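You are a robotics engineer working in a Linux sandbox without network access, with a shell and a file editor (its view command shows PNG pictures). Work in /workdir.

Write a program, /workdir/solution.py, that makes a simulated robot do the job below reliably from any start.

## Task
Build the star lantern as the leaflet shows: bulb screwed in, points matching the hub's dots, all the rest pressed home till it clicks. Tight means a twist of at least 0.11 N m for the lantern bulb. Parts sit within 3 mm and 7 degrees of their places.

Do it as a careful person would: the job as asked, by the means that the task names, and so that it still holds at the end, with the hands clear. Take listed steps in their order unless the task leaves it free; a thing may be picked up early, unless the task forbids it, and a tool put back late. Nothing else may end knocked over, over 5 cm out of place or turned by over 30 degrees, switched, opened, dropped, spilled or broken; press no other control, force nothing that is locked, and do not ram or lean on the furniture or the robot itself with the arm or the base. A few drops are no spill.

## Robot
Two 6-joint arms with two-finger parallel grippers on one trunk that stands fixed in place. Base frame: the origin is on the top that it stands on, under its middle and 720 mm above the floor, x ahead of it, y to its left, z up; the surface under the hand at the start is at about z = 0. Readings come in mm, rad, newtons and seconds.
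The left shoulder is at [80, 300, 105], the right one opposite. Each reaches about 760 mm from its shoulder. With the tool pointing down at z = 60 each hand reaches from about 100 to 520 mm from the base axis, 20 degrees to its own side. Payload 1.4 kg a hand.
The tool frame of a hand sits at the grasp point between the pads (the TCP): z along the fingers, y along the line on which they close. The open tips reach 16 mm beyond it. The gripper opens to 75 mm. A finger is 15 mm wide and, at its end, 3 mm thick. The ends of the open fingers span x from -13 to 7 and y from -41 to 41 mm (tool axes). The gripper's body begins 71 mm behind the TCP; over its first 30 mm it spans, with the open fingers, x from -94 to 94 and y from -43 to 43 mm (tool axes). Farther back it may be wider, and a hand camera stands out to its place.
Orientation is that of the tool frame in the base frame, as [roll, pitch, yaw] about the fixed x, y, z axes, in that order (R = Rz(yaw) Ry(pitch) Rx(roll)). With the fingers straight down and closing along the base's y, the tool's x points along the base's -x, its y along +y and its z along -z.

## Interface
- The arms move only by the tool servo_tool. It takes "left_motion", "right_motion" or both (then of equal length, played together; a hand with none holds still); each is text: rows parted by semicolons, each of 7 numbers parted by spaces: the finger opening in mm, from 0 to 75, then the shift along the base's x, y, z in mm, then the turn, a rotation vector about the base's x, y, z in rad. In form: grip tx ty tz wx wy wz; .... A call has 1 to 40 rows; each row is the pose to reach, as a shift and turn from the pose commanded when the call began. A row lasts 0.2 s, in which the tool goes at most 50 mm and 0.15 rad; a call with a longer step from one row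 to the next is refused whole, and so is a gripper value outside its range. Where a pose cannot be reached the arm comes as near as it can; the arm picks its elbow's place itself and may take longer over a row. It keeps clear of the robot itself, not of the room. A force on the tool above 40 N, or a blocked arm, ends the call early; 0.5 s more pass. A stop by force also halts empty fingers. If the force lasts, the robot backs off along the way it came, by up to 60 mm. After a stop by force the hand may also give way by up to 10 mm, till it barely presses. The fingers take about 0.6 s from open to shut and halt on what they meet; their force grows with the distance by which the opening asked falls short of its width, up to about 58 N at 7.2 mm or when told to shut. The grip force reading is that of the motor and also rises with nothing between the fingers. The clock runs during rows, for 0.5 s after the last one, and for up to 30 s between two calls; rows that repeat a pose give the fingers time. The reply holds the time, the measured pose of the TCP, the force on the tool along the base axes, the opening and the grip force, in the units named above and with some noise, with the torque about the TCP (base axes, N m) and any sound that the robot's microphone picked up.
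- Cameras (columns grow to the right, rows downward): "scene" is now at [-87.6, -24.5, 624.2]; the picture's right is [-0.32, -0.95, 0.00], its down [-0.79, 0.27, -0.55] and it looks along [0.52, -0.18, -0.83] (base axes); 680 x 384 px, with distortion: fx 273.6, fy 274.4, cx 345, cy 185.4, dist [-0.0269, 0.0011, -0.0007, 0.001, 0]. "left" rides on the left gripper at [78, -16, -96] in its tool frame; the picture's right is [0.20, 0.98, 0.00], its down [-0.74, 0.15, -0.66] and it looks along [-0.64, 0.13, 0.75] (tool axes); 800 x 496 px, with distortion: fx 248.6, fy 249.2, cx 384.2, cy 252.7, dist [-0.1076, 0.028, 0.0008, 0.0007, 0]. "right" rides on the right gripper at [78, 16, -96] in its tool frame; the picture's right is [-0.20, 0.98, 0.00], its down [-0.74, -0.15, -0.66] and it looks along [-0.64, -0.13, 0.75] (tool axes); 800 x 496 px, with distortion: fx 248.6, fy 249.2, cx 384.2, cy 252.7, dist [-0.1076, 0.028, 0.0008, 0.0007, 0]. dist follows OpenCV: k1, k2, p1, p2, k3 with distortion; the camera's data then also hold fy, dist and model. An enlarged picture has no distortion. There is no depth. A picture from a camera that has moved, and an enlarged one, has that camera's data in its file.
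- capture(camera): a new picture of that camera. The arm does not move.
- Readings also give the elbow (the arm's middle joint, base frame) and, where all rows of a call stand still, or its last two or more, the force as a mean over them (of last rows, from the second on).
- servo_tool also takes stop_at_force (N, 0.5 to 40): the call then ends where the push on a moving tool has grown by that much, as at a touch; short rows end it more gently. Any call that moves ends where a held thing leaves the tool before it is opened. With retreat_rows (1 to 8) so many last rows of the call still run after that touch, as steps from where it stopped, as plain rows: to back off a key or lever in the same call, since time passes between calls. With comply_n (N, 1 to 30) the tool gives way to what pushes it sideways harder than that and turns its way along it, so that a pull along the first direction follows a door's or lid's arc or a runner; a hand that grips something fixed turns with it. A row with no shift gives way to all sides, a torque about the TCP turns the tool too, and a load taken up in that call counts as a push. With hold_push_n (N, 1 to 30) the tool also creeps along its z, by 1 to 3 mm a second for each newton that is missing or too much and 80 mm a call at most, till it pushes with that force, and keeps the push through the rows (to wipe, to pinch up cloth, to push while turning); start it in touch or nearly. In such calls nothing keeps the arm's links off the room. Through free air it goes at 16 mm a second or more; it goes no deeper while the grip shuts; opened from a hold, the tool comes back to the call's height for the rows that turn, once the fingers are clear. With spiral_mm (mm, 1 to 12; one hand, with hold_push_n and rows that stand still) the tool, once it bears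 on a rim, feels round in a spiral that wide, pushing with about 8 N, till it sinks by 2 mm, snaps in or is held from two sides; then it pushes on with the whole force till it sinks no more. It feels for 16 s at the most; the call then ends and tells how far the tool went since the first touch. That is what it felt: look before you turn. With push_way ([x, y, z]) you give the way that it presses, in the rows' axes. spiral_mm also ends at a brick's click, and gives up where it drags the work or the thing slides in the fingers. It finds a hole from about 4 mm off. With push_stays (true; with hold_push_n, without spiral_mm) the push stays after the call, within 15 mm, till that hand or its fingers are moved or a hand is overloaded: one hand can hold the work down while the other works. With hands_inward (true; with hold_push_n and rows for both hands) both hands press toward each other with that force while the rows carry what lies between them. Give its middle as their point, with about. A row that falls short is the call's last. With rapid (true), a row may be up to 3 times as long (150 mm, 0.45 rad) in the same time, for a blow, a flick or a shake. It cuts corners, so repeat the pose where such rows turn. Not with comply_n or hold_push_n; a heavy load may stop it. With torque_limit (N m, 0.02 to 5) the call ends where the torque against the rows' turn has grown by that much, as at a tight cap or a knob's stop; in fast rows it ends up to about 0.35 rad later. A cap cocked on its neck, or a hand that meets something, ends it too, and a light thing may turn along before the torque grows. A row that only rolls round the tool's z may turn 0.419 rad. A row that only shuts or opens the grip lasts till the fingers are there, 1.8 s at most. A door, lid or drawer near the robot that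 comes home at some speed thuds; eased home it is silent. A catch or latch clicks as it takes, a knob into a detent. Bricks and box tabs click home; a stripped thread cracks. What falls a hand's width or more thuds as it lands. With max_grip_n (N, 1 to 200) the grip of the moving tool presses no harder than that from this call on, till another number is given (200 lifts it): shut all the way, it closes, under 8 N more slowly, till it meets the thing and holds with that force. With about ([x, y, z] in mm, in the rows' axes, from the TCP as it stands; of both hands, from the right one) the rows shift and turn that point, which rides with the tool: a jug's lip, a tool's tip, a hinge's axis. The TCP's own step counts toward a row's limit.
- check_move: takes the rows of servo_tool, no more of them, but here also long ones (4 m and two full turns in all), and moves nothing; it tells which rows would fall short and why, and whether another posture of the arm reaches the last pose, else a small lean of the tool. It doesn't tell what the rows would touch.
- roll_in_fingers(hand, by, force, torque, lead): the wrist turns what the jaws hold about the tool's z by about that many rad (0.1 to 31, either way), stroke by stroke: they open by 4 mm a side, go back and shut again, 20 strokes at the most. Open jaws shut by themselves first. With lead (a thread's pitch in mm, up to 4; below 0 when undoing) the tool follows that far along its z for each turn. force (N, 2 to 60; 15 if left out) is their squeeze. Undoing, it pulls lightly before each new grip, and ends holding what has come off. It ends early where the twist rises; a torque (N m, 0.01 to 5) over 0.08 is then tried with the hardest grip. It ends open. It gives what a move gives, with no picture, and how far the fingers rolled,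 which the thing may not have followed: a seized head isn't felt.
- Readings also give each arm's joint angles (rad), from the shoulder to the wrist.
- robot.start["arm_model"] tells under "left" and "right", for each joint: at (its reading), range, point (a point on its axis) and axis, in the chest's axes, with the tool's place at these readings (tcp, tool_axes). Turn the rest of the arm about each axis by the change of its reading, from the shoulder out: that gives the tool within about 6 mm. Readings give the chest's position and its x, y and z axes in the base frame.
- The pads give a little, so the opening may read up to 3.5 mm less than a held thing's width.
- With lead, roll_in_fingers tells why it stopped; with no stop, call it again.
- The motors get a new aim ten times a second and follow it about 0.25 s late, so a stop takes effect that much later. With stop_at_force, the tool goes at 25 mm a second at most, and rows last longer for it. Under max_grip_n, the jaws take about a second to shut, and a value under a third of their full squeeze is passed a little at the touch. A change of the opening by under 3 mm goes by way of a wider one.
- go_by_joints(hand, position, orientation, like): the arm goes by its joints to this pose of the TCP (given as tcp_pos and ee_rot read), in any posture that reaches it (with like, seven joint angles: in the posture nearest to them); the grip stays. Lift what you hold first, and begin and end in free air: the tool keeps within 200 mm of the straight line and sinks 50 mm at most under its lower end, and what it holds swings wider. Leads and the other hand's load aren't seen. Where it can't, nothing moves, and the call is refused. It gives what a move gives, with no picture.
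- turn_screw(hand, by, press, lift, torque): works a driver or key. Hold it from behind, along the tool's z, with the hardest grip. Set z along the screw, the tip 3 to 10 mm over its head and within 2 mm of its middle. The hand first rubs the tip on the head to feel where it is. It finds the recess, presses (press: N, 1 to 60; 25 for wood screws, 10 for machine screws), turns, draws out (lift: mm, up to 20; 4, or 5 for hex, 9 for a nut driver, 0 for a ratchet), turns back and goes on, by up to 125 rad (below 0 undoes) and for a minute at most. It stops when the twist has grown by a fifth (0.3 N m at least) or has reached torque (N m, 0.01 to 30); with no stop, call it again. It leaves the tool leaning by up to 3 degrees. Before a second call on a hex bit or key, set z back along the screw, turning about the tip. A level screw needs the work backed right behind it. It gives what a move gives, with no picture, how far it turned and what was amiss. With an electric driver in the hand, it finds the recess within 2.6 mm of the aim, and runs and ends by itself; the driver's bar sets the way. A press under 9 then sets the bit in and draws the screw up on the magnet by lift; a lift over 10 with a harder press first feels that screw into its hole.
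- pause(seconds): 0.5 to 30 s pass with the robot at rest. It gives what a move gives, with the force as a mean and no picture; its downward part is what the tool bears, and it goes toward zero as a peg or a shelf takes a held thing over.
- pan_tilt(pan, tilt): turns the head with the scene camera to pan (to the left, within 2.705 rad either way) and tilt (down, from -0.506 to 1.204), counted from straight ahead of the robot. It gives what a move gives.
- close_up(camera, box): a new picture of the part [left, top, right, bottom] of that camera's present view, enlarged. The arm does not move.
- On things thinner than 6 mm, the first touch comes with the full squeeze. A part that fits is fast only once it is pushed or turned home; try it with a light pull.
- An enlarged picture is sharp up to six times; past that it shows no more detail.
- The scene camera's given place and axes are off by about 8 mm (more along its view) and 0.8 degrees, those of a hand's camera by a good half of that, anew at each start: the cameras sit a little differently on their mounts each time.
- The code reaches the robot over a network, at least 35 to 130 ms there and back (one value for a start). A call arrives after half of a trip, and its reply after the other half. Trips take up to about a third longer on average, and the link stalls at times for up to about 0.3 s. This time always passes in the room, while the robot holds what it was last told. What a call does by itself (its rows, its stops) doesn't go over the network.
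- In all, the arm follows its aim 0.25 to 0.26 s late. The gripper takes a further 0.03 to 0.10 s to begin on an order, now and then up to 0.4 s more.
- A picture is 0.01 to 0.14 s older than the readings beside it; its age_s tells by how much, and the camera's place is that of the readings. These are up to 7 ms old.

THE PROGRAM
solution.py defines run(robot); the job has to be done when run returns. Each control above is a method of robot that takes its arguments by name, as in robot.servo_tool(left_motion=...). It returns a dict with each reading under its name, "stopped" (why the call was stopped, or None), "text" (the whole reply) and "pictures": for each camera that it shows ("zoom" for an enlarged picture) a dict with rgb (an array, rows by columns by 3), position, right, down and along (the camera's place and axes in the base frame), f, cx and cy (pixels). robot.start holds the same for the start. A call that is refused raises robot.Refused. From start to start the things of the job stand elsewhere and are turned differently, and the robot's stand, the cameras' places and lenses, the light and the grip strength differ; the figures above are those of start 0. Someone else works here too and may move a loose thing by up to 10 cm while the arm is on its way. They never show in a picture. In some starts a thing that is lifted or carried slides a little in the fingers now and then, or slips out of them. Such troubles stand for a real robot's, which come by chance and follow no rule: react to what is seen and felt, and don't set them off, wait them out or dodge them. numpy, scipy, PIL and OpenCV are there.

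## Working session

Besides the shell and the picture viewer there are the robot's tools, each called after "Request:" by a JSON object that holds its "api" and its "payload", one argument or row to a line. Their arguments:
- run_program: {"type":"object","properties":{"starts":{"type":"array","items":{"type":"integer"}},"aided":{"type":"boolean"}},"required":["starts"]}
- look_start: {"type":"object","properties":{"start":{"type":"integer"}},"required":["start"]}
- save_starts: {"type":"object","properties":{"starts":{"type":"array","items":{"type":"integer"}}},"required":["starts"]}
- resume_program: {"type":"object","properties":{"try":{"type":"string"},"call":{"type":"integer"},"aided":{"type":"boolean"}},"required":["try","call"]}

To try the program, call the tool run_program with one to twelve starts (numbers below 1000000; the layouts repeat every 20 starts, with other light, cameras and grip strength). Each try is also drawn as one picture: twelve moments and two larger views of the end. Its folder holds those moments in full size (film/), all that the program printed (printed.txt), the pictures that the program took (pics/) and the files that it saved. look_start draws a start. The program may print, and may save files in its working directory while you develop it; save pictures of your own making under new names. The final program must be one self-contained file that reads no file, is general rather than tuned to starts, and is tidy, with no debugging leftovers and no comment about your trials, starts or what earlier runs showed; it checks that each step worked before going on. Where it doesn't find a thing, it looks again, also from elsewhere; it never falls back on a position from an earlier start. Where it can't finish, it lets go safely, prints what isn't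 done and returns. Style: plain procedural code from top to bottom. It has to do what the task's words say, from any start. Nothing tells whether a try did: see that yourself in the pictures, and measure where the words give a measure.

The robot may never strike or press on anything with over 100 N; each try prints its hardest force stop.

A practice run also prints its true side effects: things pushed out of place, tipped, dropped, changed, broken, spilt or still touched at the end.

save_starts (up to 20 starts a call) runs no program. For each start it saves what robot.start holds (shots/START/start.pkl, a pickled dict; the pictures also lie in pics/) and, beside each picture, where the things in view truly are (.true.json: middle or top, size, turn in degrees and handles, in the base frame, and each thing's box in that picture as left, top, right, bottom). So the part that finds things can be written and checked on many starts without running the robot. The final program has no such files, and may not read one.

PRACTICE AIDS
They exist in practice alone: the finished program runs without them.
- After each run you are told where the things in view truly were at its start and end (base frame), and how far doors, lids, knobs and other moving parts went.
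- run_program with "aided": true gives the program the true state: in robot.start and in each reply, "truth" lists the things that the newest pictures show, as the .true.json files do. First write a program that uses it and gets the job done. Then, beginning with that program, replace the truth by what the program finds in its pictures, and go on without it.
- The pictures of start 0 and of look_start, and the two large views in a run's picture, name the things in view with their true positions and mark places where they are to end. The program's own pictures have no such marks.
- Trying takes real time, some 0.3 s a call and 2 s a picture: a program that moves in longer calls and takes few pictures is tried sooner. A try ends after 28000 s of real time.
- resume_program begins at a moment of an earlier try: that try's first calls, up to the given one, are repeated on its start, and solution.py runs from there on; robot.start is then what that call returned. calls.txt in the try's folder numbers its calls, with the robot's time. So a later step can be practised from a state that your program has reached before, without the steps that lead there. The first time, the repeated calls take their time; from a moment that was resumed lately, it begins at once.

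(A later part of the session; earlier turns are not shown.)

```bash
cd /workdir/dev; cat g2_mount.py h_main.py hooks.py
```

```text
from g_skills import *
# ---------------------------------------------------------------- mounting a part
# While a hand works at the star, job["star"] is the star's pose as that hand's camera last saw it.

# For each kind: how far above its seat it first meets the star, the radius of its joint (below 0 where the part has the
# hole), the tilt with which it is felt in, and the bearings along which it may slide.
ANY_WAY = (0, 135, 270, 45, 180, 315, 90, 225)
JOINT = {"bulb": (7.8, 5, 10, ANY_WAY), "battery": (9.7, 6, 12, ANY_WAY), "ring": (7.3, -32, 4, ANY_WAY),
         "dome": (17, -36, 4, ANY_WAY), "tassel": (5.5, -3.6, 12, (45, -45)), "loop": (5.5, -3.6, 12, (45, -135, -45, 135)),
         **{kind: (7.5, -3, 11, (0,)) for kind in ("red point", "yellow point", "green point")}}
CHARMS = ("tassel", "loop")


def joint_of(kind):
    """The point of a part that has to meet its seat."""
    return np.array([-9.4, 0, 5.3] if "point" in kind else [0, 0, 0], float)


def carrier(job, seat):
    """The point on whose tip a seat lies."""
    return min((part for part in job["parts"] if part["state"] == "mounted" and "point" in part["kind"]),
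               key=lambda part: norm(apply(part["seat"], [64, 0, 16]) - seat[:3, 3]))


def true_seat(job, part):
    """The part's seat in the base frame. Those on the points' tips move with the points' play."""
    star = shift(*part["felt"]) @ job["star"]
    if part["kind"] in CHARMS:
        point = carrier(job, part["seat"])
        return star @ point["pose"] @ inv(point["seat"]) @ part["seat"]
    return star @ part["seat"]


def off_seat(job, part):
    """How far a part is from its seat: the shift of its joint, and the turn in degrees."""
    kind, pose, base = part["kind"], pose_of(job, part), true_seat(job, part)
    turn = turn_between(base[:3, 2], pose[:3, 2]) if kind in ROUND else turn_of(pose @ inv(base))
    return apply(pose, joint_of(kind)) - apply(base, joint_of(kind)), np.degrees(turn)


def sight_star(job, view, about, covers):
    """Finds the star near where it was seen before, and tells whether it did."""
    mesh, star = star_mesh(job), job["star"]
    pose, quality, _ = refit(view, mesh, star, (3, 3, 2), 0.6, covers, (24, 12, 6, 4), about=about, prior=job["anchor"])
    for a in np.arange(6) * math.pi / 3 if quality < 0.4 else ():
        guess = shift(7 * math.cos(a), 7 * math.sin(a)) @ star
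        other, better, _ = refit(view, mesh, guess, (4, 4, 2), (0.6, 0.6, 2), covers, (24, 12, 6, 4), about=about, prior=job["anchor"])
        pose, quality = (other, better) if better > quality + 0.05 else (pose, quality)
    dbg_note("star", "%.2f" % quality, (apply(pose, about) - apply(job["anchor"], about)).round(1), np.degrees(turn_of(pose @ inv(job["anchor"]))).round(1))
    job["star"] = pose if quality > 0.25 else star
    return quality > 0.25


def sight_seat(job, part, span=28):
    """Sees the held part and the star in one picture, and tells whether both are there."""
    if not still_held(job, part):
        return False
    kind, hand = part["kind"], part["hand"]
    about = apply(part["seat"], joint_of(kind))
    shown = [apply(pose_of(job, part), MESH[kind]["points"]), apply(job["star"], about) + [[x, y, 0] for x in (-span, span) for y in (-span, span)]]
    if kind in CHARMS:
        point = carrier(job, part["seat"])
        shown.append(apply(job["star"] @ point["pose"], MESH[point["kind"]]["points"]))
    view = look(job, hand, np.vstack(shown), 5)
    sight_held(job, view, part, [(star_mesh(job), job["star"])])
    covers = robot_cover(job, view) + [(MESH[kind], pose_of(job, part))]
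    if not sight_star(job, view, about, covers):
        return False
    if kind in CHARMS:
        pose, quality, _ = refit(view, MESH[point["kind"]], job["star"] @ point["pose"], (0.4, 0.4, 0.2), (0.2, 0.2, 2), covers,
                                 (24, 12, 6, 4), about=joint_of(point["kind"]), prior=job["star"] @ point["seat"])
        dbg_note("carrier", "%.2f" % quality, np.degrees(turn_of(inv(point["seat"]) @ inv(job["star"]) @ pose)).round(1))
        point["pose"] = inv(job["star"]) @ pose if quality > 0.3 else point["pose"]
    return True


def tilted(part, base, way, along, height, tilt):
    """The part's pose over its entry, shifted along a way and tilted about the edge that is to catch."""
    entry, radius = JOINT[part["kind"]][:2]
    pivot = apply(base, joint_of(part["kind"])) + radius * way
    turn = np.cross(UP, way) * math.radians(tilt) * np.sign(radius)
    return shift(*(way * along + UP * (entry + height))) @ turned(base, turn, pivot)


def ways_in(job, part):
    """The ways along which the part can be felt in, each with its tilt; the best first."""
    hand, kind, base = part["hand"], part["kind"], true_seat(job, part)
    _, radius, full, bearings = JOINT[kind]
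    heights = height_map(job, hand)
    points = gripper_points(hand, round(part["width"]), round(part["width"]), 1)
    if radius > 0:
        points = np.vstack([points, apply(part["pose"], MESH[kind]["points"][MESH[kind]["points"][:, 2] > 15] * [1.3, 1.3, 1])])
    for share in (1, 0.6, 0.3, 0):
        ways = []
        for bearing in bearings:
            way = (base @ spin("z", bearing))[:3, 0]
            poses = [tilted(part, base, way, 0, height, share * full) @ inv(part["pose"]) for height in (-2, 9)]
            room = min(joint_room(true_joints(hand, T, job["cal"])) for T in poses)
            if room > 0.03 and (share == 0 or clearance(heights, apply(hub_pose(job["cal"]) @ inv(job["star"]) @ poses[0], points)) > 0):
                ways.append((room < 0.15, way, share * full))
        if ways:
            return [(way, tilt) for _, way, tilt in sorted(ways, key=lambda way: way[0])]
    return []


def work_at(job, part, steps):
    """Takes the held part through steps of its own pose, the force on its joint and the rows for it. Then looks."""
    bear_on(job, part["hand"], [(pose @ inv(part["pose"]), force, rows) for pose, force, rows in steps],
            apply(part["pose"], joint_of(part["kind"])))
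    return sight_seat(job, part)


def feel_in(job, part, way, tilt, aside):
    """Lowers the tilted part beside its entry, slides it along till the edges meet, rights it and lets it sink. A point
    slides up to the hub's wall and is swept along it. aside shifts all this across the way."""
    kind, hand = part["kind"], part["hand"]
    radius = JOINT[kind][1]
    dip = abs(radius) * math.sin(math.radians(tilt))
    start = 3.0 if "point" in kind else -1.8 if abs(radius) < 5 else -2.5
    across = np.cross(UP, way)

    def pose(along, height, share=1.0, side=0.0):
        return shift(*across * (aside + side)) @ tilted(part, true_seat(job, part), way, along, height, share * tilt)

    move_to(job, hand, pose(start, 9) @ inv(part["pose"]), tries=0)
    if not sight_seat(job, part):
        return False
    move_to(job, hand, pose(start, 3) @ inv(part["pose"]), tolerance=1.0, mm=5.0)
    if not work_at(job, part, [(pose(start, -dip - 1), -0.5 * UP, 3), (pose(start, -dip - 1.5), -UP, 2)]):
        return False
    dbg_state_of(job, part, "touch", way, tilt)
    if "point" in kind:
        steps = [(pose(-2, -1), -1.5 * way - 0.5 * UP, 6)]
        steps += [(pose(-1, -2.5, 1, 2 * s), s * across - 0.6 * way - 1.2 * UP, 4) for s in (0.7, -0.9, 1.2, -1.0, 0.3)]
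        return work_at(job, part, steps + [(pose(0, -3, 0.5), -1.5 * UP, 3), (pose(0, -4, 0), -2 * UP, 3), (pose(0, -5, 0), -2 * UP, 2)])
    return work_at(job, part, [(pose(0, -2 * dip - 0.5), 1.5 * way - UP, 6), (pose(0, -2 * dip - 0.5, 0.5), 1.5 * way - UP, 4),
                               (pose(0, -3, 0), way - UP, 4), (pose(0, -4, 0), -2 * UP, 4)])


def wiggle(job, part):
    """Rubs the part round and round on its entry, so that one that has only just caught goes in."""
    base = true_seat(job, part)
    sides = [np.array([math.cos(a), math.sin(a), 0]) * min(1.0, 0.5 + a / 12) for a in np.arange(16) * math.pi / 4]
    low = JOINT[part["kind"]][0] - 4
    return work_at(job, part, [(shift(*side + low * UP) @ base, 1.4 * side - 2 * UP, 1) for side in sides] +
                   [(shift(z=low) @ base, -2.5 * UP, 3)])


def learn_depth(job, part):
    """Corrects the seat along the line of sight, where the camera is least sure, by the height at which the part rests
    on its entry."""
    off, _ = off_seat(job, part)
    height = off[2] - JOINT[part["kind"]][0]
    ray = unit(apply(pose_of(job, part), joint_of(part["kind"])) - camera_now(job, part["hand"])["pose"][:3, 3])
    if norm(off[:2]) < 4.5 and 1.5 < height < 5 and ray[2] < -0.4:
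        part["felt"] = np.clip(part["felt"] + ray * height / ray[2], -5, 5)
        dbg_note("FELT", part["felt"].round(1))


def has_sunk(job, part):
    off, _ = off_seat(job, part)
    return off[2] < JOINT[part["kind"]][0] - 2.5 and norm(off[:2]) < 3.5


def stays_put(job, part):
    """Whether the part is over its seat and stays there when it is pushed to either side."""
    pose, places = pose_of(job, part), []
    if norm(off_seat(job, part)[0][:2]) > 4.5:
        return False
    for side in (1, -1):
        push = side * unit(tool(job, part["hand"])[:3, 1] * [1, 1, 0])
        if not work_at(job, part, [(shift(*3 * push) @ pose, 1.5 * push - 0.8 * UP, 4)]):
            return False
        places.append(off_seat(job, part)[0][:2])
    dbg_note("socket", places[0].round(1), places[1].round(1))
    return norm(places[0] - places[1]) < 2 and norm(places[0] + places[1]) < 9 and work_at(job, part, [(pose, -UP, 3)])


def press(job, part, forces, clicks):
    """Presses the part down, harder and harder, till it clicks."""
    T, point = true_seat(job, part) @ inv(part["pose"]), apply(part["pose"], joint_of(part["kind"]))
    for force in forces:
        if job["clicks"] == clicks and norm(off_seat(job, part)[0][:2]) < 4.5:
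            bear_on(job, part["hand"], [(T, -force * UP, 3), (T, -force * UP, 1)], point)
            dbg_state_of(job, part, "press %d clicks %d" % (force, job["clicks"] - clicks))
    if job["clicks"] > clicks:
        bear_on(job, part["hand"], [(T, -5 * UP, 3)], point)
    return job["clicks"] > clicks


def fingertips(part):
    """How high on a held part the fingers end."""
    return apply(inv(part["pose"]), [[-5, 0, 16], [7, 0, 16]])[:, 2].min()


def grip_higher(job, part, squeeze=SQUEEZE):
    """Shifts the fingers up on a part that stands on its seat, so that their tips don't bear on what is under it."""
    hand = part["hand"]
    relax(job, hand)
    pose = pose_of(job, part)
    height = np.clip(5.5 - fingertips(part), 1.5, 4) if part["kind"] in CHARMS else 2.5
    set_grip(job, hand, part["width"] + 5)
    move_to(job, hand, shift(z=height) @ tool(job, hand), tolerance=1.0, mm=5.0)
    set_grip(job, hand, 0, max_grip_n=squeeze)
    part["pose"] = inv(tool(job, hand)) @ pose
    dbg_note("higher", round(height, 1), gap(job, hand))
    return still_held(job, part)


def press_home(job, part, clicks):
    if "point" in part["kind"]:
        press(job, part, (4,), clicks)
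        return True
    if part["kind"] in CHARMS:
        return press(job, part, (3, 8), clicks) or (grip_higher(job, part) and press(job, part, (4, 9, 15), clicks))
    return press(job, part, (3, 7, 12, 17), clicks)


def comes_off(job, part):
    """Lifts the held part bit by bit, and tells whether the star stays behind. If it doesn't, it is put down again."""
    hand, star = part["hand"], job["star"]
    about = apply(part["seat"], joint_of(part["kind"]))
    relax(job, hand)
    before = pose_of(job, part)
    for _ in range(5):
        rise(job, hand, 6)
        lift = (pose_of(job, part) - before)[:3, 3]
        view = look(job, hand, apply(star, about), 55)
        covers = robot_cover(job, view) + [(MESH[part["kind"]], pose_of(job, part))]
        fits = [refit(view, star_mesh(job), shift(*lift * share) @ star, 3, (tilt, tilt, 1), covers, (24, 12, 6, 4), about=about)
                for share, tilt in ((0, 0.6), (0.5, 4), (1, 4))]
        pose, quality, _ = max(fits, key=lambda fit: fit[1] + 0.03 * (fit is fits[0]))
        follows = (apply(pose, about) - apply(star, about))[2]
        dbg_note("LIFT", lift.round(1), [round(fit[1], 2) for fit in fits], (apply(pose, about) - apply(star, about)).round(1))
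        if quality < 0.22 or follows > 3.5:
            break
        if lift[2] - max(0.0, follows) > 4:
            return True
    bear_on(job, hand, [(before @ inv(part["pose"]), -UP, 6)], UP)
    wiggle(job, part)
    return False


def press_jammed(job, part, clicks):
    """Presses home a part that sticks in its seat, with a new and harder grip."""
    if part["kind"] == "bulb" or "point" in part["kind"]:
        return True
    return any(grip_higher(job, part, 50) and check_hold(job, part, first=True) and sight_seat(job, part) and
               press(job, part, (5, 10, 17, 26), clicks) for _ in range(2) if held_part(job, part["hand"]))


def sits_right(job, hand, part):
    """Looks at a part that has been let go on its seat."""
    kind, base = part["kind"], true_seat(job, part)
    view = look(job, hand, apply(base, MIDDLE[kind]), RADIUS[kind] + 35)
    covers = robot_cover(job, view) if view else []
    if not view or not sight_star(job, view, apply(part["seat"], joint_of(kind)), covers + [(MESH[kind], base)]):
        return False
    base = true_seat(job, part)
    fits = [refit(view, EDGES[kind], guess, (1.5, 1.5, 1.5), 3, covers + [(star_mesh(job), job["star"])], (20, 10, 5), about=joint_of(kind))
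            for guess in (base, shift(z=JOINT[kind][0]) @ base)]
    part["pose"], quality, _ = max(fits, key=lambda fit: fit[1])
    off, turn = off_seat(job, part)
    dbg_note("RESULT", kind, "%.2f %.2f" % (fits[0][1], fits[1][1]), off.round(1), turn.round(1))
    return quality > 0.25 and norm(off) < 4 and norm(turn) < 5


def bulb_grip(job, yaw, height=41.0):
    return job["star"] @ shift(z=height) @ spin("z", yaw) @ DOWN @ shift(-1)


def bulb_yaws(job, hand):
    """The yaws at which a hand can grip the bulb in its socket."""
    x, y, _ = job["star"][:3, 3] - shoulder(hand)
    yaws = math.degrees(math.atan2(y, x)) - yaw_of(job["star"]) + np.arange(-95, 96, 5)
    return [yaw for yaw in yaws if joint_room(true_joints(hand, bulb_grip(job, yaw), job["cal"])) > 0.08]


def screw_in(job):
    """Turns the bulb, which stands in its socket, clockwise stroke by stroke, bearing down so that the hub stays between
    its pins. The strokes' grip is so light that it slips once the bulb is home; then a firm grip tightens it till the
    twist is 0.3 N m above that of a free stroke."""
    def yaw_now():
        return np.mean(yaws) + wrap(yaw_of(inv(job["star"]) @ tool(job, hand) @ inv(DOWN)) - np.mean(yaws))

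    def twist():
        return job["reading"][hand + "_moment"][2]

    job["star"] = job["anchor"] = hub_pose(job["cal"])
    hand = max(HANDS, key=lambda arm: len(bulb_yaws(job, arm)) - norm(job["star"][:3, 3] - shoulder(arm)) / 100)
    yaws = bulb_yaws(job, hand)
    if len(yaws) < 8 or not call_on(job, hand):
        return False
    if not travel(job, hand, true_joints(hand, raised(job, hand, bulb_grip(job, yaws[-1]), 40), job["cal"]), 34):
        return False
    view = look(job, hand, job["star"][:3, 3], 70)
    sight_star(job, view, np.zeros(3), robot_cover(job, view))
    turned_by, twists, tight = 0.0, [0.13], False
    while turned_by < 1900 and move_to(job, hand, bulb_grip(job, yaws[-1])):
        low = (inv(job["star"]) @ tool(job, hand))[2, 3] - 5.5
        if turned_by > 1050 or twists[-1] > min(twists) + 0.08:
            set_grip(job, hand, 0, max_grip_n=200)
            for k, yaw in enumerate(yaw_now() - 2.5 * np.arange(1, 19)):
                bear_on(job, hand, [(bulb_grip(job, yaw, low), -0.5 * UP, 2), (bulb_grip(job, yaw, low), -0.5 * UP, 1)], UP)
                tight = twist() > min(twists) + 0.3
                dbg_note("twist", tight, round(yaws[-1] - yaw_now(), 1), job["reading"][hand + "_moment"], tbulb())
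                if tight or k > 5 and twist() < min(twists) + 0.06:
                    break
            relax(job, hand)
            if tight:
                break
            set_grip(job, hand, 26)
        set_grip(job, hand, 0, max_grip_n=12)
        if abs(gap(job, hand) - 17.5) > 2.5:
            break
        first = yaw_now()
        stroke = np.linspace(first, yaws[0], 1 + math.ceil((first - yaws[0]) / 6.2))[1:]
        bear_on(job, hand, [(bulb_grip(job, yaw, low), -0.5 * UP, 1) for yaw in stroke], UP)
        turned_by += max(30.0, first - yaw_now())
        twists.append(float(np.clip(twist(), 0.05, 0.3)))
        dbg_note("turned", round(turned_by), gap(job, hand), job["reading"][hand + "_moment"], tbulb())
        relax(job, hand)
        set_grip(job, hand, 34)
        glide(job, hand, [true_joints(hand, bulb_grip(job, yaw), job["cal"]) for yaw in yaws if yaw > yaw_now()] or [joints(job, hand)])
    set_grip(job, hand, 34)
    rise(job, hand, 45)
    return tight


def mount(job, part, put, seat):
    """Brings the held part to its seat and makes it fast there. If that fails it may still be in the hand."""
    hand, kind, clicks = part["hand"], part["kind"], job["clicks"]
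    part.update(seat=seat, felt=np.zeros(3))
    job["star"] = job["anchor"] = hub_pose(job["cal"])
    ready = carry(job, part, job["star"] @ seat @ inv(part["pose"]), JOINT[kind][0] + 30) and sight_seat(job, part, 60)
    ways = ways_in(job, part) if ready else []
    job["anchor"] = job["star"]
    dbg_checkpoint(job, "hover " + kind)
    asides = (0, 0, 1.5, -1.5, 0, 3, -3) if len(ways) < 3 else (0, 0, 0, 0, 2, -2)
    lowest = fingertips(part) - 3.5
    for attempt, ((way, tilt), aside) in enumerate(zip(ways * 7, asides)):
        seen = feel_in(job, part, way, tilt, aside)
        dbg_state_of(job, part, "felt in")
        if seen and job["clicks"] == clicks and not has_sunk(job, part) and norm(off_seat(job, part)[0][:2]) < 4:
            seen = wiggle(job, part)
            dbg_state_of(job, part, "wiggled")
        if seen and job["clicks"] == clicks:
            learn_depth(job, part)
        if kind == "bulb":
            done = seen and stays_put(job, part)
        else:
            done = (job["clicks"] > clicks or seen and (has_sunk(job, part) or stays_put(job, part))) and press_home(job, part, clicks)
        stuck = held_part(job, hand) and not done and not comes_off(job, part)
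        done = done or stuck and press_jammed(job, part, clicks)
        if not held_part(job, hand):
            break
        if done or stuck:
            let_go(job, part, put["opening"])
            seated = sits_right(job, hand, part) or done and "point" not in kind
            part["state"] = "jammed" if stuck and not seated else "loose"
            return seated
        rise(job, hand, 3 + 30 * (attempt % 2))
        if not seen or fingertips(part) < lowest or attempt % 2 and not check_hold(job, part, first=True):
            break
    job["failures"].append((hand, put["goal"]))
    rise(job, hand, 30)
    return False
from g2_mount import *
# ---------------------------------------------------------------- the job

def loose_parts(job, kind=None):
    return [part for part in job["parts"] if part["state"] == "loose" and kind in (None, part["kind"])]


def distance(part, other):
    """The gap between two loose parts."""
    a, b = [apply(one["pose"], MESH[one["kind"]]["points"]) for one in (part, other)]
    return math.inf if part is other else np.linalg.norm(a[:, None] - b, axis=2).min()


def look_closer(job, part):
    """Has the nearer hand look at a part for which there seems to be no way."""
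    place = middle_of(part["kind"], part["pose"])
    hand = min(HANDS, key=lambda arm: norm(place - shoulder(arm)))
    part["looks"] = part.get("looks", 0) + 1
    if call_on(job, hand) and travel(job, hand, viewpoint(job, hand, place, 35 * (-1) ** part["looks"], 10, 30)):
        sight_loose(job, hand, part)


def next_move(job, kind, seat):
    """The plan for what has to be moved next: a part that is in the way, else one of the kind for the seat, else a
    neighbour that keeps the fingers from it."""
    own = loose_parts(job, kind)
    hindering = [part for part in loose_parts(job) if in_the_way(job, part, kind, seat)]
    if len(hindering) == 1 and hindering[0]["kind"] == kind:
        own, hindering = hindering, []
    for part in hindering:
        way = plan(job, part, dict(STEPS)[part["kind"]], aside=True)
        if way:
            return way
    way = min(filter(None, (plan(job, part, seat) for part in own)), key=lambda way: way["cost"], default=None)
    if way or not all(part.get("looks") for part in own):
        return way
    apart = [(min(distance(part, other) for part in own), other) for other in loose_parts(job) if other["kind"] != kind or len(own) > 1]
    neighbours = [other for mm, other in sorted(apart, key=lambda pair: pair[0]) if mm < 40]
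    return next(filter(None, (plan(job, other, dict(STEPS)[other["kind"]], aside=True) for other in neighbours)), None)


def fit_step(job, kind, seat):
    """Does one step of the leaflet."""
    for _ in range(20):
        if not loose_parts(job, kind) and not search(job, [kind]) and not loose_parts(job, kind):
            return False
        way = next_move(job, kind, seat)
        awkward = "point" in kind and (way is None or way["pick"]["cost"] > 13)
        if awkward and any(push(job, part) for part in loose_parts(job, kind)):
            continue
        if way is None:
            dbg_note("NO PLAN", kind, [(middle_of(kind, part["pose"]).round(), part["pose"][2, :3].round(2)) for part in loose_parts(job, kind)])
            if min(part.get("looks", 0) for part in loose_parts(job, kind)) > 1:
                return False
            for part in loose_parts(job, kind):
                look_closer(job, part)
            continue
        part, pick, put = way["part"], way["pick"], way["put"]
        dbg_note("PLAN", part["kind"], pick["hand"], pick["key"], pick["lean"], "%.1f" % way["cost"], way["mounts"], put["part"][:3, 3].round(), put["part"][2, :3].round(1))
        if not take(job, part, pick):
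            continue
        symmetry = put["hold"] @ inv(pick["hold"])
        if not way["mounts"]:
            put_down(job, part, put, put["part"] @ symmetry)
        elif mount(job, part, put, seat @ symmetry):
            part.update(state="mounted", pose=seat, seat=seat)
            return kind != "bulb" or any(screw_in(job) for _ in range(3))
        if part["state"] == "jammed":
            return False
        if held_part(job, pick["hand"]):
            put_back(job, part)
    return False


def begin(robot):
    start = robot.start
    job = dict(robot=robot, reading=start, clicks=0, cal=np.zeros(41), doubts=first_doubts(), hub_found=False, parts=[],
               failures=[], mirages=[], scene_pose=given_pose(start["pictures"]["scene"]),
               gains={camera: np.ones(3) for camera in start["pictures"]})
    for hand in HANDS:
        job[hand] = dict(grip=min(75.0, gap(job, hand)), lead=np.zeros(6), seen=False,
                         mount=inv(read_pose(start, hand)) @ given_pose(start["pictures"][hand]))
    return job


def prepare(job):
    if not find_hub(job):
        return "the hub was not found"
    look_round(job, KEY_COLOUR, ((-120, -200), (-120, 230), (-100, -480)))
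    parking = {hand: choose_parking(job, hand) for hand in HANDS}
    for hand in HANDS:
        travel(job, hand, parking[hand])
    for hand in HANDS:
        job[hand]["parking"] = parking[hand]
    for hand in HANDS:
        before = hub_pose(job["cal"])
        if not calibrate(job, hand):
            return "the %s hand's camera did not find the hub" % hand
        for part in job["parts"]:
            part["pose"] = hub_pose(job["cal"]) @ inv(before) @ part["pose"]
    search(job, KEY_COLOUR)
    return None


def build(job):
    """Does the leaflet's steps in their order, and tells what is not done."""
    trouble = prepare(job)
    if trouble:
        return trouble
    for number, (kind, seat) in enumerate(STEPS):
        if not fit_step(job, kind, seat):
            return "still to be fitted: " + ", ".join(kind for kind, _ in STEPS[number:])
    return None


def run(robot):
    job = begin(robot)
    try:
        trouble = build(job)
    except robot.Refused as refusal:
        trouble = "the robot refused a call (%s)" % refusal
    for hand in HANDS:
        if held_part(job, hand):
            put_back(job, held_part(job, hand))
        if "parking" in job[hand]:
            park(job, hand)
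    print("Not done: " + trouble if trouble else "The lantern is built.")
import os, pickle, time, traceback
np.set_printoptions(suppress=True, linewidth=200)
DBG = dict(n=0, calls=0, view=None, im=None, t0=time.time(), views=[], job=None, truth=None)
STD = ("time", "stops so far", "left_", "right_", "left joints allow", "right joints allow", "chest", "head pan", "truth")
def dbg_note(*a):
    job = DBG["job"]
    with open("log.txt", "a") as f:
        print("[%d %.0fs p%d]" % (DBG["calls"], job["reading"]["time"] if job else 0, DBG["n"]), *a, file=f)
def dbg_reading(job, reading):
    DBG["job"] = job
    if "left_ft_force" not in reading:
        if "heard" in reading["text"]: dbg_note("TEXT(zoom)", reading["text"][:400])
        return
    extra = [l for l in reading["text"].splitlines() if l.strip() and not l.startswith(STD)]
    if extra or reading.get("stopped"):
        dbg_note("TEXT", reading.get("stopped"), " | ".join(extra)[:400], reading["left_ft_force"], reading["right_ft_force"])
def dbg_flush():
    if DBG["im"] is not None:
        os.makedirs("ov", exist_ok=True)
        im = DBG["im"]
        if DBG["last"] is not None:
            for mesh, T, covers, q in DBG["last"].values():
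                L = outline(DBG["view"], mesh, T, covers, count=300)
                for u in pixels(DBG["view"], apply(T, L["spots"])):
                    cv2.circle(im, tuple(int(round(v * 8)) for v in u), 8, (255, 255, 0) if q > .4 else (0, 0, 255), -1, cv2.LINE_AA, 3)
        cv2.imwrite("ov/%03d.jpg" % DBG["n"], im, [cv2.IMWRITE_JPEG_QUALITY, 85])
        DBG["im"] = None
def dbg_view(job, view, picture):
    dbg_flush()
    DBG.update(job=job, n=DBG["n"] + 1, view=view, im=view["rgb"][..., ::-1].copy(), last={})
    DBG["views"].append(dict({k: v for k, v in view.items() if k not in ("rgb", "tone", "maps")}, n=DBG["n"], calls=DBG["calls"], truth=DBG["truth"], state=pickle.dumps(dbg_state(job))))
def dbg_skip(picture):
    DBG["views"].append(dict(n=-1, camera="scene")); dbg_note("SWAY")
def dbg_state(job):
    return {k: ({a: b for a, b in v.items() if a not in ("pictures", "arm_model", "truth")} if k == "reading" else v) for k, v in job.items() if k != "robot"}
def dbg_fit(view, mesh, T, covers, quality):
    if view is DBG["view"]:
        key = len(mesh["points"])
        if key not in DBG["last"] or DBG["last"][key][3] < quality:
            DBG["last"][key] = mesh, T, [(m, inv(view["pose"]) @ U) for m, U in covers], quality
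def dbg_save():
    pickle.dump(DBG["views"], open("views.pkl", "wb"))
def dbg_checkpoint(job, tag):
    dbg_note("CHECKPOINT", tag, "real %.0f" % (time.time() - DBG["t0"]))
    pickle.dump(dict(dbg_state(job), lens={c: dict(p, rgb=np.zeros(p["rgb"].shape[:2] + (0,), np.uint8)) for c, p in job["robot"].start["pictures"].items()}), open("state_%d.pkl" % DBG["calls"], "wb"))
    dbg_save()
class Counting:
    def __init__(s, robot):
        s._r = robot; s.start = robot.start; s.Refused = robot.Refused
    def __getattr__(s, name):
        def call(**k):
            DBG["calls"] += 1
            r = getattr(s._r, name)(**k)
            if "truth" in r: DBG["truth"] = r["truth"]
            return r
        return call
NAME = {'red star point':'red point','yellow star point':'yellow point','green star point':'green point','lantern bulb':'bulb','short battery':'battery','locking ring':'ring','lantern dome':'dome','tassel':'tassel','hanging loop':'loop'}
def tbulb():
    t = [t for t in DBG["truth"] or [] if "bulb" in t["name"]]
    return (t[0]["centre"], t[0]["yaw"], t[0]["tilt"]) if t else None
def dbg_state_of(job, part, tag, *more):
    kind = part["kind"]
    off, turn = off_seat(job, part)
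    way = more[0] if more else true_seat(job, part)[:3, 0]
    dbg_note("  >>", kind, tag, np.array([off @ way, off @ np.cross(UP, way), off[2] - JOINT[kind][0]]).round(1), turn.round(1), *(np.round(m, 2) for m in more))
def dbg_stock(job):
    for part in job["parts"]:
        dbg_note("STOCK", part["kind"], middle_of(part["kind"], pose_of(job, part)).round(), pose_of(job, part)[2, :3].round(2))
    dbg_note("MISSING", [k for k in KEY_COLOUR if missing(job, k) > 0])
_prepare = prepare
def prepare(job):
    r = _prepare(job); dbg_stock(job); return r
_fit_step = fit_step
def fit_step(job, kind, seat):
    dbg_checkpoint(job, kind)
    t = job["reading"]["time"]
    ok = _fit_step(job, kind, seat)
    dbg_note("STEP", kind, ok, "%.0fs" % (job["reading"]["time"] - t))
    if not ok: print("FAILED", kind)
    return ok or kind == "tassel"
_run = run
def run(robot):
    try:
        robot = Counting(robot)
        (dev_run if "dev_run" in globals() else _run)(robot)
    except Exception:
        dbg_note(traceback.format_exc()); print(traceback.format_exc()[-600:])
    dbg_flush(); dbg_save(); dbg_note("END real %.0f" % (time.time() - DBG["t0"]))
```

```bash
cd /workdir/dev; cat d_arm.py
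```

```text
from b_kit import *
from c_vis import *
# ---------------------------------------------------------------- the arms

HANDS = ("left", "right")
MIRROR = {"left": -1, "right": 1}
LOWEST = np.array([-2.0, -1.0, 0.55, -1.535, 0.3, -2.059])
HIGHEST = np.array([2.0, 2.059, 3.0, 1.535, 2.84, 2.059])
UPPER_ARM, FOREARM, WRIST_LINK, ELBOW_BEND = 264.0, 252.24, 74.1, 0.2402
WRIST_TO_TOOL = np.array([44.0, 0.0, 166.2])
STIFFNESS = np.array([80.0, 80.0, 80.0, 10.0, 10.0, 10.0])
FRICTION_LAG = np.array([4.0, 13.0, 8.0, 8.0, 7.5, 5.0]) * 1e-3
DOWN = np.diag([-1.0, 1.0, -1.0, 1.0])


def shoulder(hand):
    return np.array([60.0, -300.0 * MIRROR[hand], 105.1])


def tool_at(hand, q):
    pitch = q[1] + q[2] + q[3]
    bends = np.array([q[1], q[1] + q[2] - ELBOW_BEND, pitch])
    links = np.array([UPPER_ARM, FOREARM, WRIST_LINK])
    q = np.degrees(q)
    return (shift(*shoulder(hand)) @ spin("z", q[0]) @ shift(20 + links @ np.sin(bends), 0, links @ np.cos(bends)) @
            spin("y", math.degrees(pitch)) @ spin("x", MIRROR[hand] * (q[4] - 90)) @ spin("z", MIRROR[hand] * q[5]) @
            shift(*WRIST_TO_TOOL))


def joints_for(hand, T):
    """The joint angles that put the tool at T (one pose or many); not numbers beyond the arm's length."""
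    x, y, z = (T[..., :3, 3] - T[..., :3, :3] @ WRIST_TO_TOOL - shoulder(hand)).T
    swing = np.arctan2(y, x)
    aside = np.cos(swing) * T[..., 1, :3].T - np.sin(swing) * T[..., 0, :3].T
    pitch = np.arctan2(np.cos(swing) * T[..., 0, 2] + np.sin(swing) * T[..., 1, 2], T[..., 2, 2]) % (2 * np.pi)
    out, up = np.hypot(x, y) - 20 - WRIST_LINK * np.sin(pitch), z - WRIST_LINK * np.cos(pitch)
    cosine = (out * out + up * up - UPPER_ARM ** 2 - FOREARM ** 2) / (2 * UPPER_ARM * FOREARM)
    elbow = np.arccos(np.where(np.abs(cosine) <= 1, cosine, np.nan))
    lift = np.arctan2(out, up) - np.arctan2(FOREARM * np.sin(elbow), UPPER_ARM + FOREARM * np.cos(elbow))
    return np.array([swing, lift, elbow + ELBOW_BEND, pitch - lift - elbow - ELBOW_BEND,
                     np.pi / 2 - MIRROR[hand] * np.arcsin(np.clip(aside[2], -1, 1)), MIRROR[hand] * np.arctan2(aside[0], aside[1])]).T


def joint_room(q):
    """How far the nearest joint is from its limit; below 0 where the arm can't get there."""
    return np.fmax(np.minimum(q - LOWEST, HIGHEST - q).min(-1), -1.0)


def jacobian(hand, q, point):
    """How a point that rides with the tool (tool's frame) shifts, and the tool turns, per rad of each joint."""
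    T = tool_at(hand, q)
    columns = []
    for step in np.eye(6) * 1e-5:
        U = tool_at(hand, q + step)
        W = U[:3, :3] @ T[:3, :3].T
        columns.append(np.r_[apply(U, point) - apply(T, point), W[2, 1], W[0, 2], W[1, 0]] / 1e-5)
    return np.array(columns).T


# ---------------------------------------------------------------- calibration
# One vector holds what differs from the readings: for each arm its joints' offsets, their sag under weight and its
# camera's seat; the scene camera's seat; and the hub's x, y and yaw. Every sight of the hub refines it.

OFFSET = {"left": slice(0, 6), "right": slice(16, 22)}
SAG = {"left": slice(6, 10), "right": slice(22, 26)}
SEAT = {"left": slice(10, 16), "right": slice(26, 32), "scene": slice(32, 38)}
HUB_PLACE = slice(38, 41)


def first_doubts():
    arm = np.r_[np.radians([1.5, 2, 2, 3, 3, 3]), np.radians([1, 1, 1.5, 1.5]), 5, 5, 6, np.radians([0.5] * 3)]
    return np.diag(np.r_[arm, arm, 6, 6, 10, np.radians([0.7] * 3), 30, 30, 0.1] ** 2)


def joint_errors(hand, q, cal):
    _, lift, elbow, wrist, side, _ = q.T
    forearm, pitch = np.sin(lift + elbow - ELBOW_BEND), np.sin(lift + elbow + wrist)
    levers = np.array([np.sin(lift) + 0.7 * forearm + 0.3 * pitch, forearm + 0.4 * pitch, pitch, -np.cos(side)]).T
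    return cal[OFFSET[hand]] + (cal[SAG[hand]] * levers) @ np.eye(6)[1:5]


def true_tool(hand, q, cal):
    return tool_at(hand, q + joint_errors(hand, q, cal))


def true_joints(hand, T, cal):
    """The readings at which the tool truly is at T."""
    q = joints_for(hand, T)
    return q - joint_errors(hand, q - cal[OFFSET[hand]], cal)


def hub_pose(cal):
    x, y, yaw = cal[HUB_PLACE]
    return shift(x, y, BOARD_TOP) @ spin("z", math.degrees(yaw))


def camera_pose(view, cal):
    seat = frame(cal[SEAT[view["camera"]]][:3], cal[SEAT[view["camera"]]][3:])
    if view["camera"] == "scene":
        return view["given"] @ seat
    return true_tool(view["camera"], view["joints"], cal) @ view["mount"] @ seat


def learn(job, view, expected, seen, known, play):
    """Refines the calibration by a pose that was seen in a view. expected gives that pose for a calibration, known is
    the picture's information, and play tells whether the joints' backlash lies in between."""
    def miss(cal):
        off = inv(seen) @ expected(cal)
        return np.r_[off[:3, 3], turn_of(off)]

    cal = job["cal"]
    for _ in range(2):
        here = miss(cal)
        J = np.array([(miss(cal + step) - here) / 1e-5 for step in np.eye(len(cal)) * 1e-5]).T
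        noise = np.linalg.inv(known + spread(50, 30)) + np.linalg.inv(spread(0.3, 0.1))
        if play:
            noise += J[:, OFFSET[view["camera"]]] @ J[:, OFFSET[view["camera"]]].T * 0.003 ** 2
        gain = job["doubts"] @ J.T @ np.linalg.inv(J @ job["doubts"] @ J.T + noise)
        cal = job["cal"] - gain @ (here + J @ (job["cal"] - cal))
    job["cal"], job["doubts"] = cal, job["doubts"] - gain @ J @ job["doubts"]
    view["pose"] = camera_pose(view, cal)


def learn_from_hub(job, view, seen, known):
    learn(job, view, lambda cal: inv(camera_pose(view, cal)) @ hub_pose(cal), seen, known, view["camera"] != "scene")


# ---------------------------------------------------------------- moving

def read_pose(reading, hand):
    T = shift(*reading[hand + "_tcp_pos"])
    T[:3, :3] = Rotation.from_euler("xyz", reading[hand + "_ee_rot"]).as_matrix()
    return T


def joints(job, hand):
    return joints_for(hand, read_pose(job["reading"], hand))


def tool(job, hand):
    return true_tool(hand, joints(job, hand), job["cal"])


def gap(job, hand):
    return job["reading"][hand + "_finger_gap"]


def listen(job, reply):
    job["clicks"] += any(line.startswith("heard") and ("snap" in line or "click" in line) for line in reply["text"].splitlines())
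    dbg_reading(job, reply)
    return reply


def take_reading(job, reading):
    job["reading"] = listen(job, reading)
    return reading


def play_rows(job, hand, aims, grip=None, **options):
    """Commands a row of joint aims, and tells whether it ran to its end. The commanded pose is kept as its lead over
    the readings."""
    arm = job[hand]
    grips = np.broadcast_to(np.clip(arm["grip"] if grip is None else grip, 0, 75), len(aims))
    before = joints(job, hand)
    origin = tool_at(hand, before + arm["lead"])
    rows = []
    for aim, opening in zip(aims, grips):
        T = tool_at(hand, aim)
        rows.append(" ".join("%.4f" % v for v in (opening, *(T[:3, 3] - origin[:3, 3]), *turn_of(T @ inv(origin)))))
    try:
        reading = take_reading(job, job["robot"].servo_tool(**{hand + "_motion": ";".join(rows)}, **options))
    except job["robot"].Refused:
        dbg_note("REFUSED", rows)
        return False
    whole = not reading["stopped"] and "out of reach" not in reading["text"]
    arm["grip"] = float(grips[-1])
    arm["lead"] = aims[-1] - joints(job, hand) if whole else np.zeros(6)
    return whole


def play_path(job, hand, aims, grip=None):
    """Commands any number of joint aims, in calls that turn the tool by less than half a turn."""
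    poses = [tool_at(hand, q) for q in aims]
    turn = sum(norm(turn_of(b @ inv(a))) for a, b in zip(poses, poses[1:]))
    pieces = np.array_split(aims, math.ceil(len(aims) / (40 if turn < 2.7 else 20)))
    return all(play_rows(job, hand, piece, grip) for piece in pieces)


def glide(job, hand, path, grip=None, mm=45.0, rad=0.13, ease=True):
    """Moves through free air along a path of joint angles, each joint led by what its friction holds it back. If
    something else holds the arm back, it stops leaning on that and gives False."""
    arm = job[hand]
    start = joints(job, hand)
    fine = np.vstack([np.linspace(a, b, 2 + int(np.abs(b - a).max() / 0.02))[1:] for a, b in zip([start, *path], path)])
    leads, lead, last = [], np.clip(arm["lead"], -1.3 * FRICTION_LAG, 1.3 * FRICTION_LAG), start
    for q in fine:
        lead = np.where(np.abs(q - last) > 2e-4 + 0.04 * np.abs(q - last).max(), np.sign(q - last) * FRICTION_LAG, lead)
        leads.append(lead)
        last = q
    aims = np.vstack([start + arm["lead"], fine + leads])
    poses = np.array([tool_at(hand, q) for q in aims])
    turns = np.arccos(np.clip((np.einsum("ijk,ijk->i", poses[1:, :3, :3], poses[:-1, :3, :3]) - 1) / 2, -1, 1))
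    paces = [np.linalg.norm(np.diff(poses[:, :3, 3], axis=0), axis=1) / mm, turns / rad, np.abs(np.diff(aims, axis=0)).max(1) / 0.16]
    clock = np.r_[0, np.cumsum(np.max(paces, 0) + 1e-9)]
    ticks = np.linspace(0, clock[-1], 1 + math.ceil(clock[-1]))[1:]
    if ease and clock[-1] > 0.5:
        ticks = np.r_[ticks[:-1], clock[-1] - 0.25 * ticks[0], clock[-1]]
    if not play_path(job, hand, np.array([np.interp(ticks, clock, aims[:, j]) for j in range(6)]).T, grip):
        return False
    held_back = norm(turn_of(poses[-1] @ inv(read_pose(job["reading"], hand)))) > 0.09
    if held_back:
        dbg_note("HELD BACK", (joints(job, hand) - aims[-1]).round(3), aims[-1].round(2))
        play_path(job, hand, np.linspace(aims[-1], joints(job, hand), 4)[1:])
    went = joints(job, hand) - start
    trust = np.where(np.abs(went) > 0.06, 0.6, 0.2 * (np.abs(went) > 0.003))
    arm["lead"] = np.clip(arm["lead"] + trust * (leads[-1] - arm["lead"]), -2.5 * FRICTION_LAG, 2.5 * FRICTION_LAG)
    return not held_back


def line_to(job, hand, T):
    """Joint angles along the straight way from the tool's true pose to T; None if the arm can't follow it."""
    now = tool(job, hand)
    way, turn = T[:3, 3] - now[:3, 3], turn_of(T @ inv(now))
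    path = [true_joints(hand, shift(*way * k) @ turned(now, turn * k, now[:3, 3]), job["cal"])
            for k in np.linspace(0, 1, 2 + int(norm(way) / 15 + norm(turn) / 0.1))[1:]]
    return path if min(map(joint_room, path)) > min(0.01, joint_room(joints(job, hand)) - 0.01) else None


def bear_on(job, hand, steps, point):
    """Moves in touch with the work. Each step gives the tool's pose, the force that a point of it (tool's frame) is to
    put on the work, and the rows that it takes. The soft joints are led by the torque of that force."""
    aims, last = [joints(job, hand) + job[hand]["lead"]], joints(job, hand)
    lag = np.clip(job[hand]["lead"], -FRICTION_LAG, FRICTION_LAG)
    for T, force, rows in steps:
        q = true_joints(hand, T, job["cal"])
        if joint_room(q) < 0.005:
            return False
        lag = np.where(np.abs(q - last) > 0.001, np.sign(q - last) * FRICTION_LAG, lag)
        aim = q + lag + jacobian(hand, q, point)[:3].T @ force / 1000 / STIFFNESS
        step = inv(tool_at(hand, aims[-1])) @ tool_at(hand, aim)
        aims += list(np.linspace(aims[-1], aim, 1 + max(rows, math.ceil(norm(step[:3, 3]) / 35), math.ceil(norm(turn_of(step)) / 0.125)))[1:])
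        last = q
    return play_path(job, hand, np.array(aims[1:]))


def set_grip(job, hand, opening, **options):
    return any(play_rows(job, hand, [joints(job, hand) + job[hand]["lead"]], opening, **options) for _ in range(3))


# ---------------------------------------------------------------- looking

def given_pose(picture):
    pose = np.eye(4)
    pose[:3] = np.c_[picture["right"], picture["down"], picture["along"], picture["position"]]
    return frame(pose[:3, 3], turn_of(pose))


def camera_now(job, camera):
    """A view without a picture: where the camera is at present."""
    view = dict(camera=camera, given=job["scene_pose"])
    if camera != "scene":
        view.update(joints=joints(job, camera), mount=job[camera]["mount"])
    view["pose"] = camera_pose(view, job["cal"])
    return view


def enlarge(job, camera, low, high):
    """A view of this box of the camera's picture, at most six times enlarged; taken again if the arm was still swaying."""
    size = np.array(job["robot"].start["pictures"][camera]["rgb"].shape[1::-1])
    low, high = np.maximum(low, 0), np.minimum(high, size)
    if (high - low < 8).any():
        return None
    half = np.maximum(high - low, size / 6) / 2
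    middle = np.clip((low + high) / 2, half, size - half)
    box = [int(v) for v in (*np.ceil(middle - half), *np.floor(middle + half))]
    for _ in range(4):
        picture = listen(job, job["robot"].close_up(camera=camera, box=box))["pictures"]["zoom"]
        if camera == "scene":
            job["scene_pose"] = given_pose(picture)
        if camera == "scene" or math.dist(picture["position"], (read_pose(job["reading"], camera) @ job[camera]["mount"])[:3, 3]) < 2.2:
            break
        dbg_skip(picture)
        take_reading(job, job["robot"].pause(seconds=0.8))
    view = dict(camera_now(job, camera), **make_view(picture, job["gains"][camera]))
    dbg_view(job, view, picture)
    return view


def look(job, camera, points, margin):
    """An enlarged view that holds the points (base frame) with a margin in mm; None if they are out of sight."""
    lens = job["robot"].start["pictures"][camera]
    local = apply(inv(camera_now(job, camera)["pose"]), np.reshape(points, (-1, 3)))
    local = local[local[:, 2] > 15]
    if not len(local):
        return None
    flat = local[:, :2] / local[:, 2:]
    flat = np.vstack([flat + s * margin / local[:, 2:] for s in (-1, 1)])
    r2 = np.minimum((flat ** 2).sum(1, keepdims=True), 3)
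    place = flat * (1 + lens["dist"][0] * r2 + lens["dist"][1] * r2 ** 2) * lens["f"] + [lens["cx"], lens["cy"]]
    return enlarge(job, camera, place.min(0), place.max(0))


def scene_view(job, place, width):
    """Turns the head to a place and takes a view that is about so many mm wide there."""
    lens = job["robot"].start["pictures"]["scene"]
    x, y, z = sight = np.asarray(place, float) - [lens["position"][0], 0, lens["position"][2]]
    take_reading(job, job["robot"].pan_tilt(pan=math.atan2(y, x), tilt=min(1.2, math.atan2(-z, math.hypot(x, y)))))
    half = np.array([0.5, 0.283]) * lens["f"] * width / norm(sight)
    return enlarge(job, "scene", [lens["cx"], lens["cy"]] - half, [lens["cx"], lens["cy"]] + half)
```

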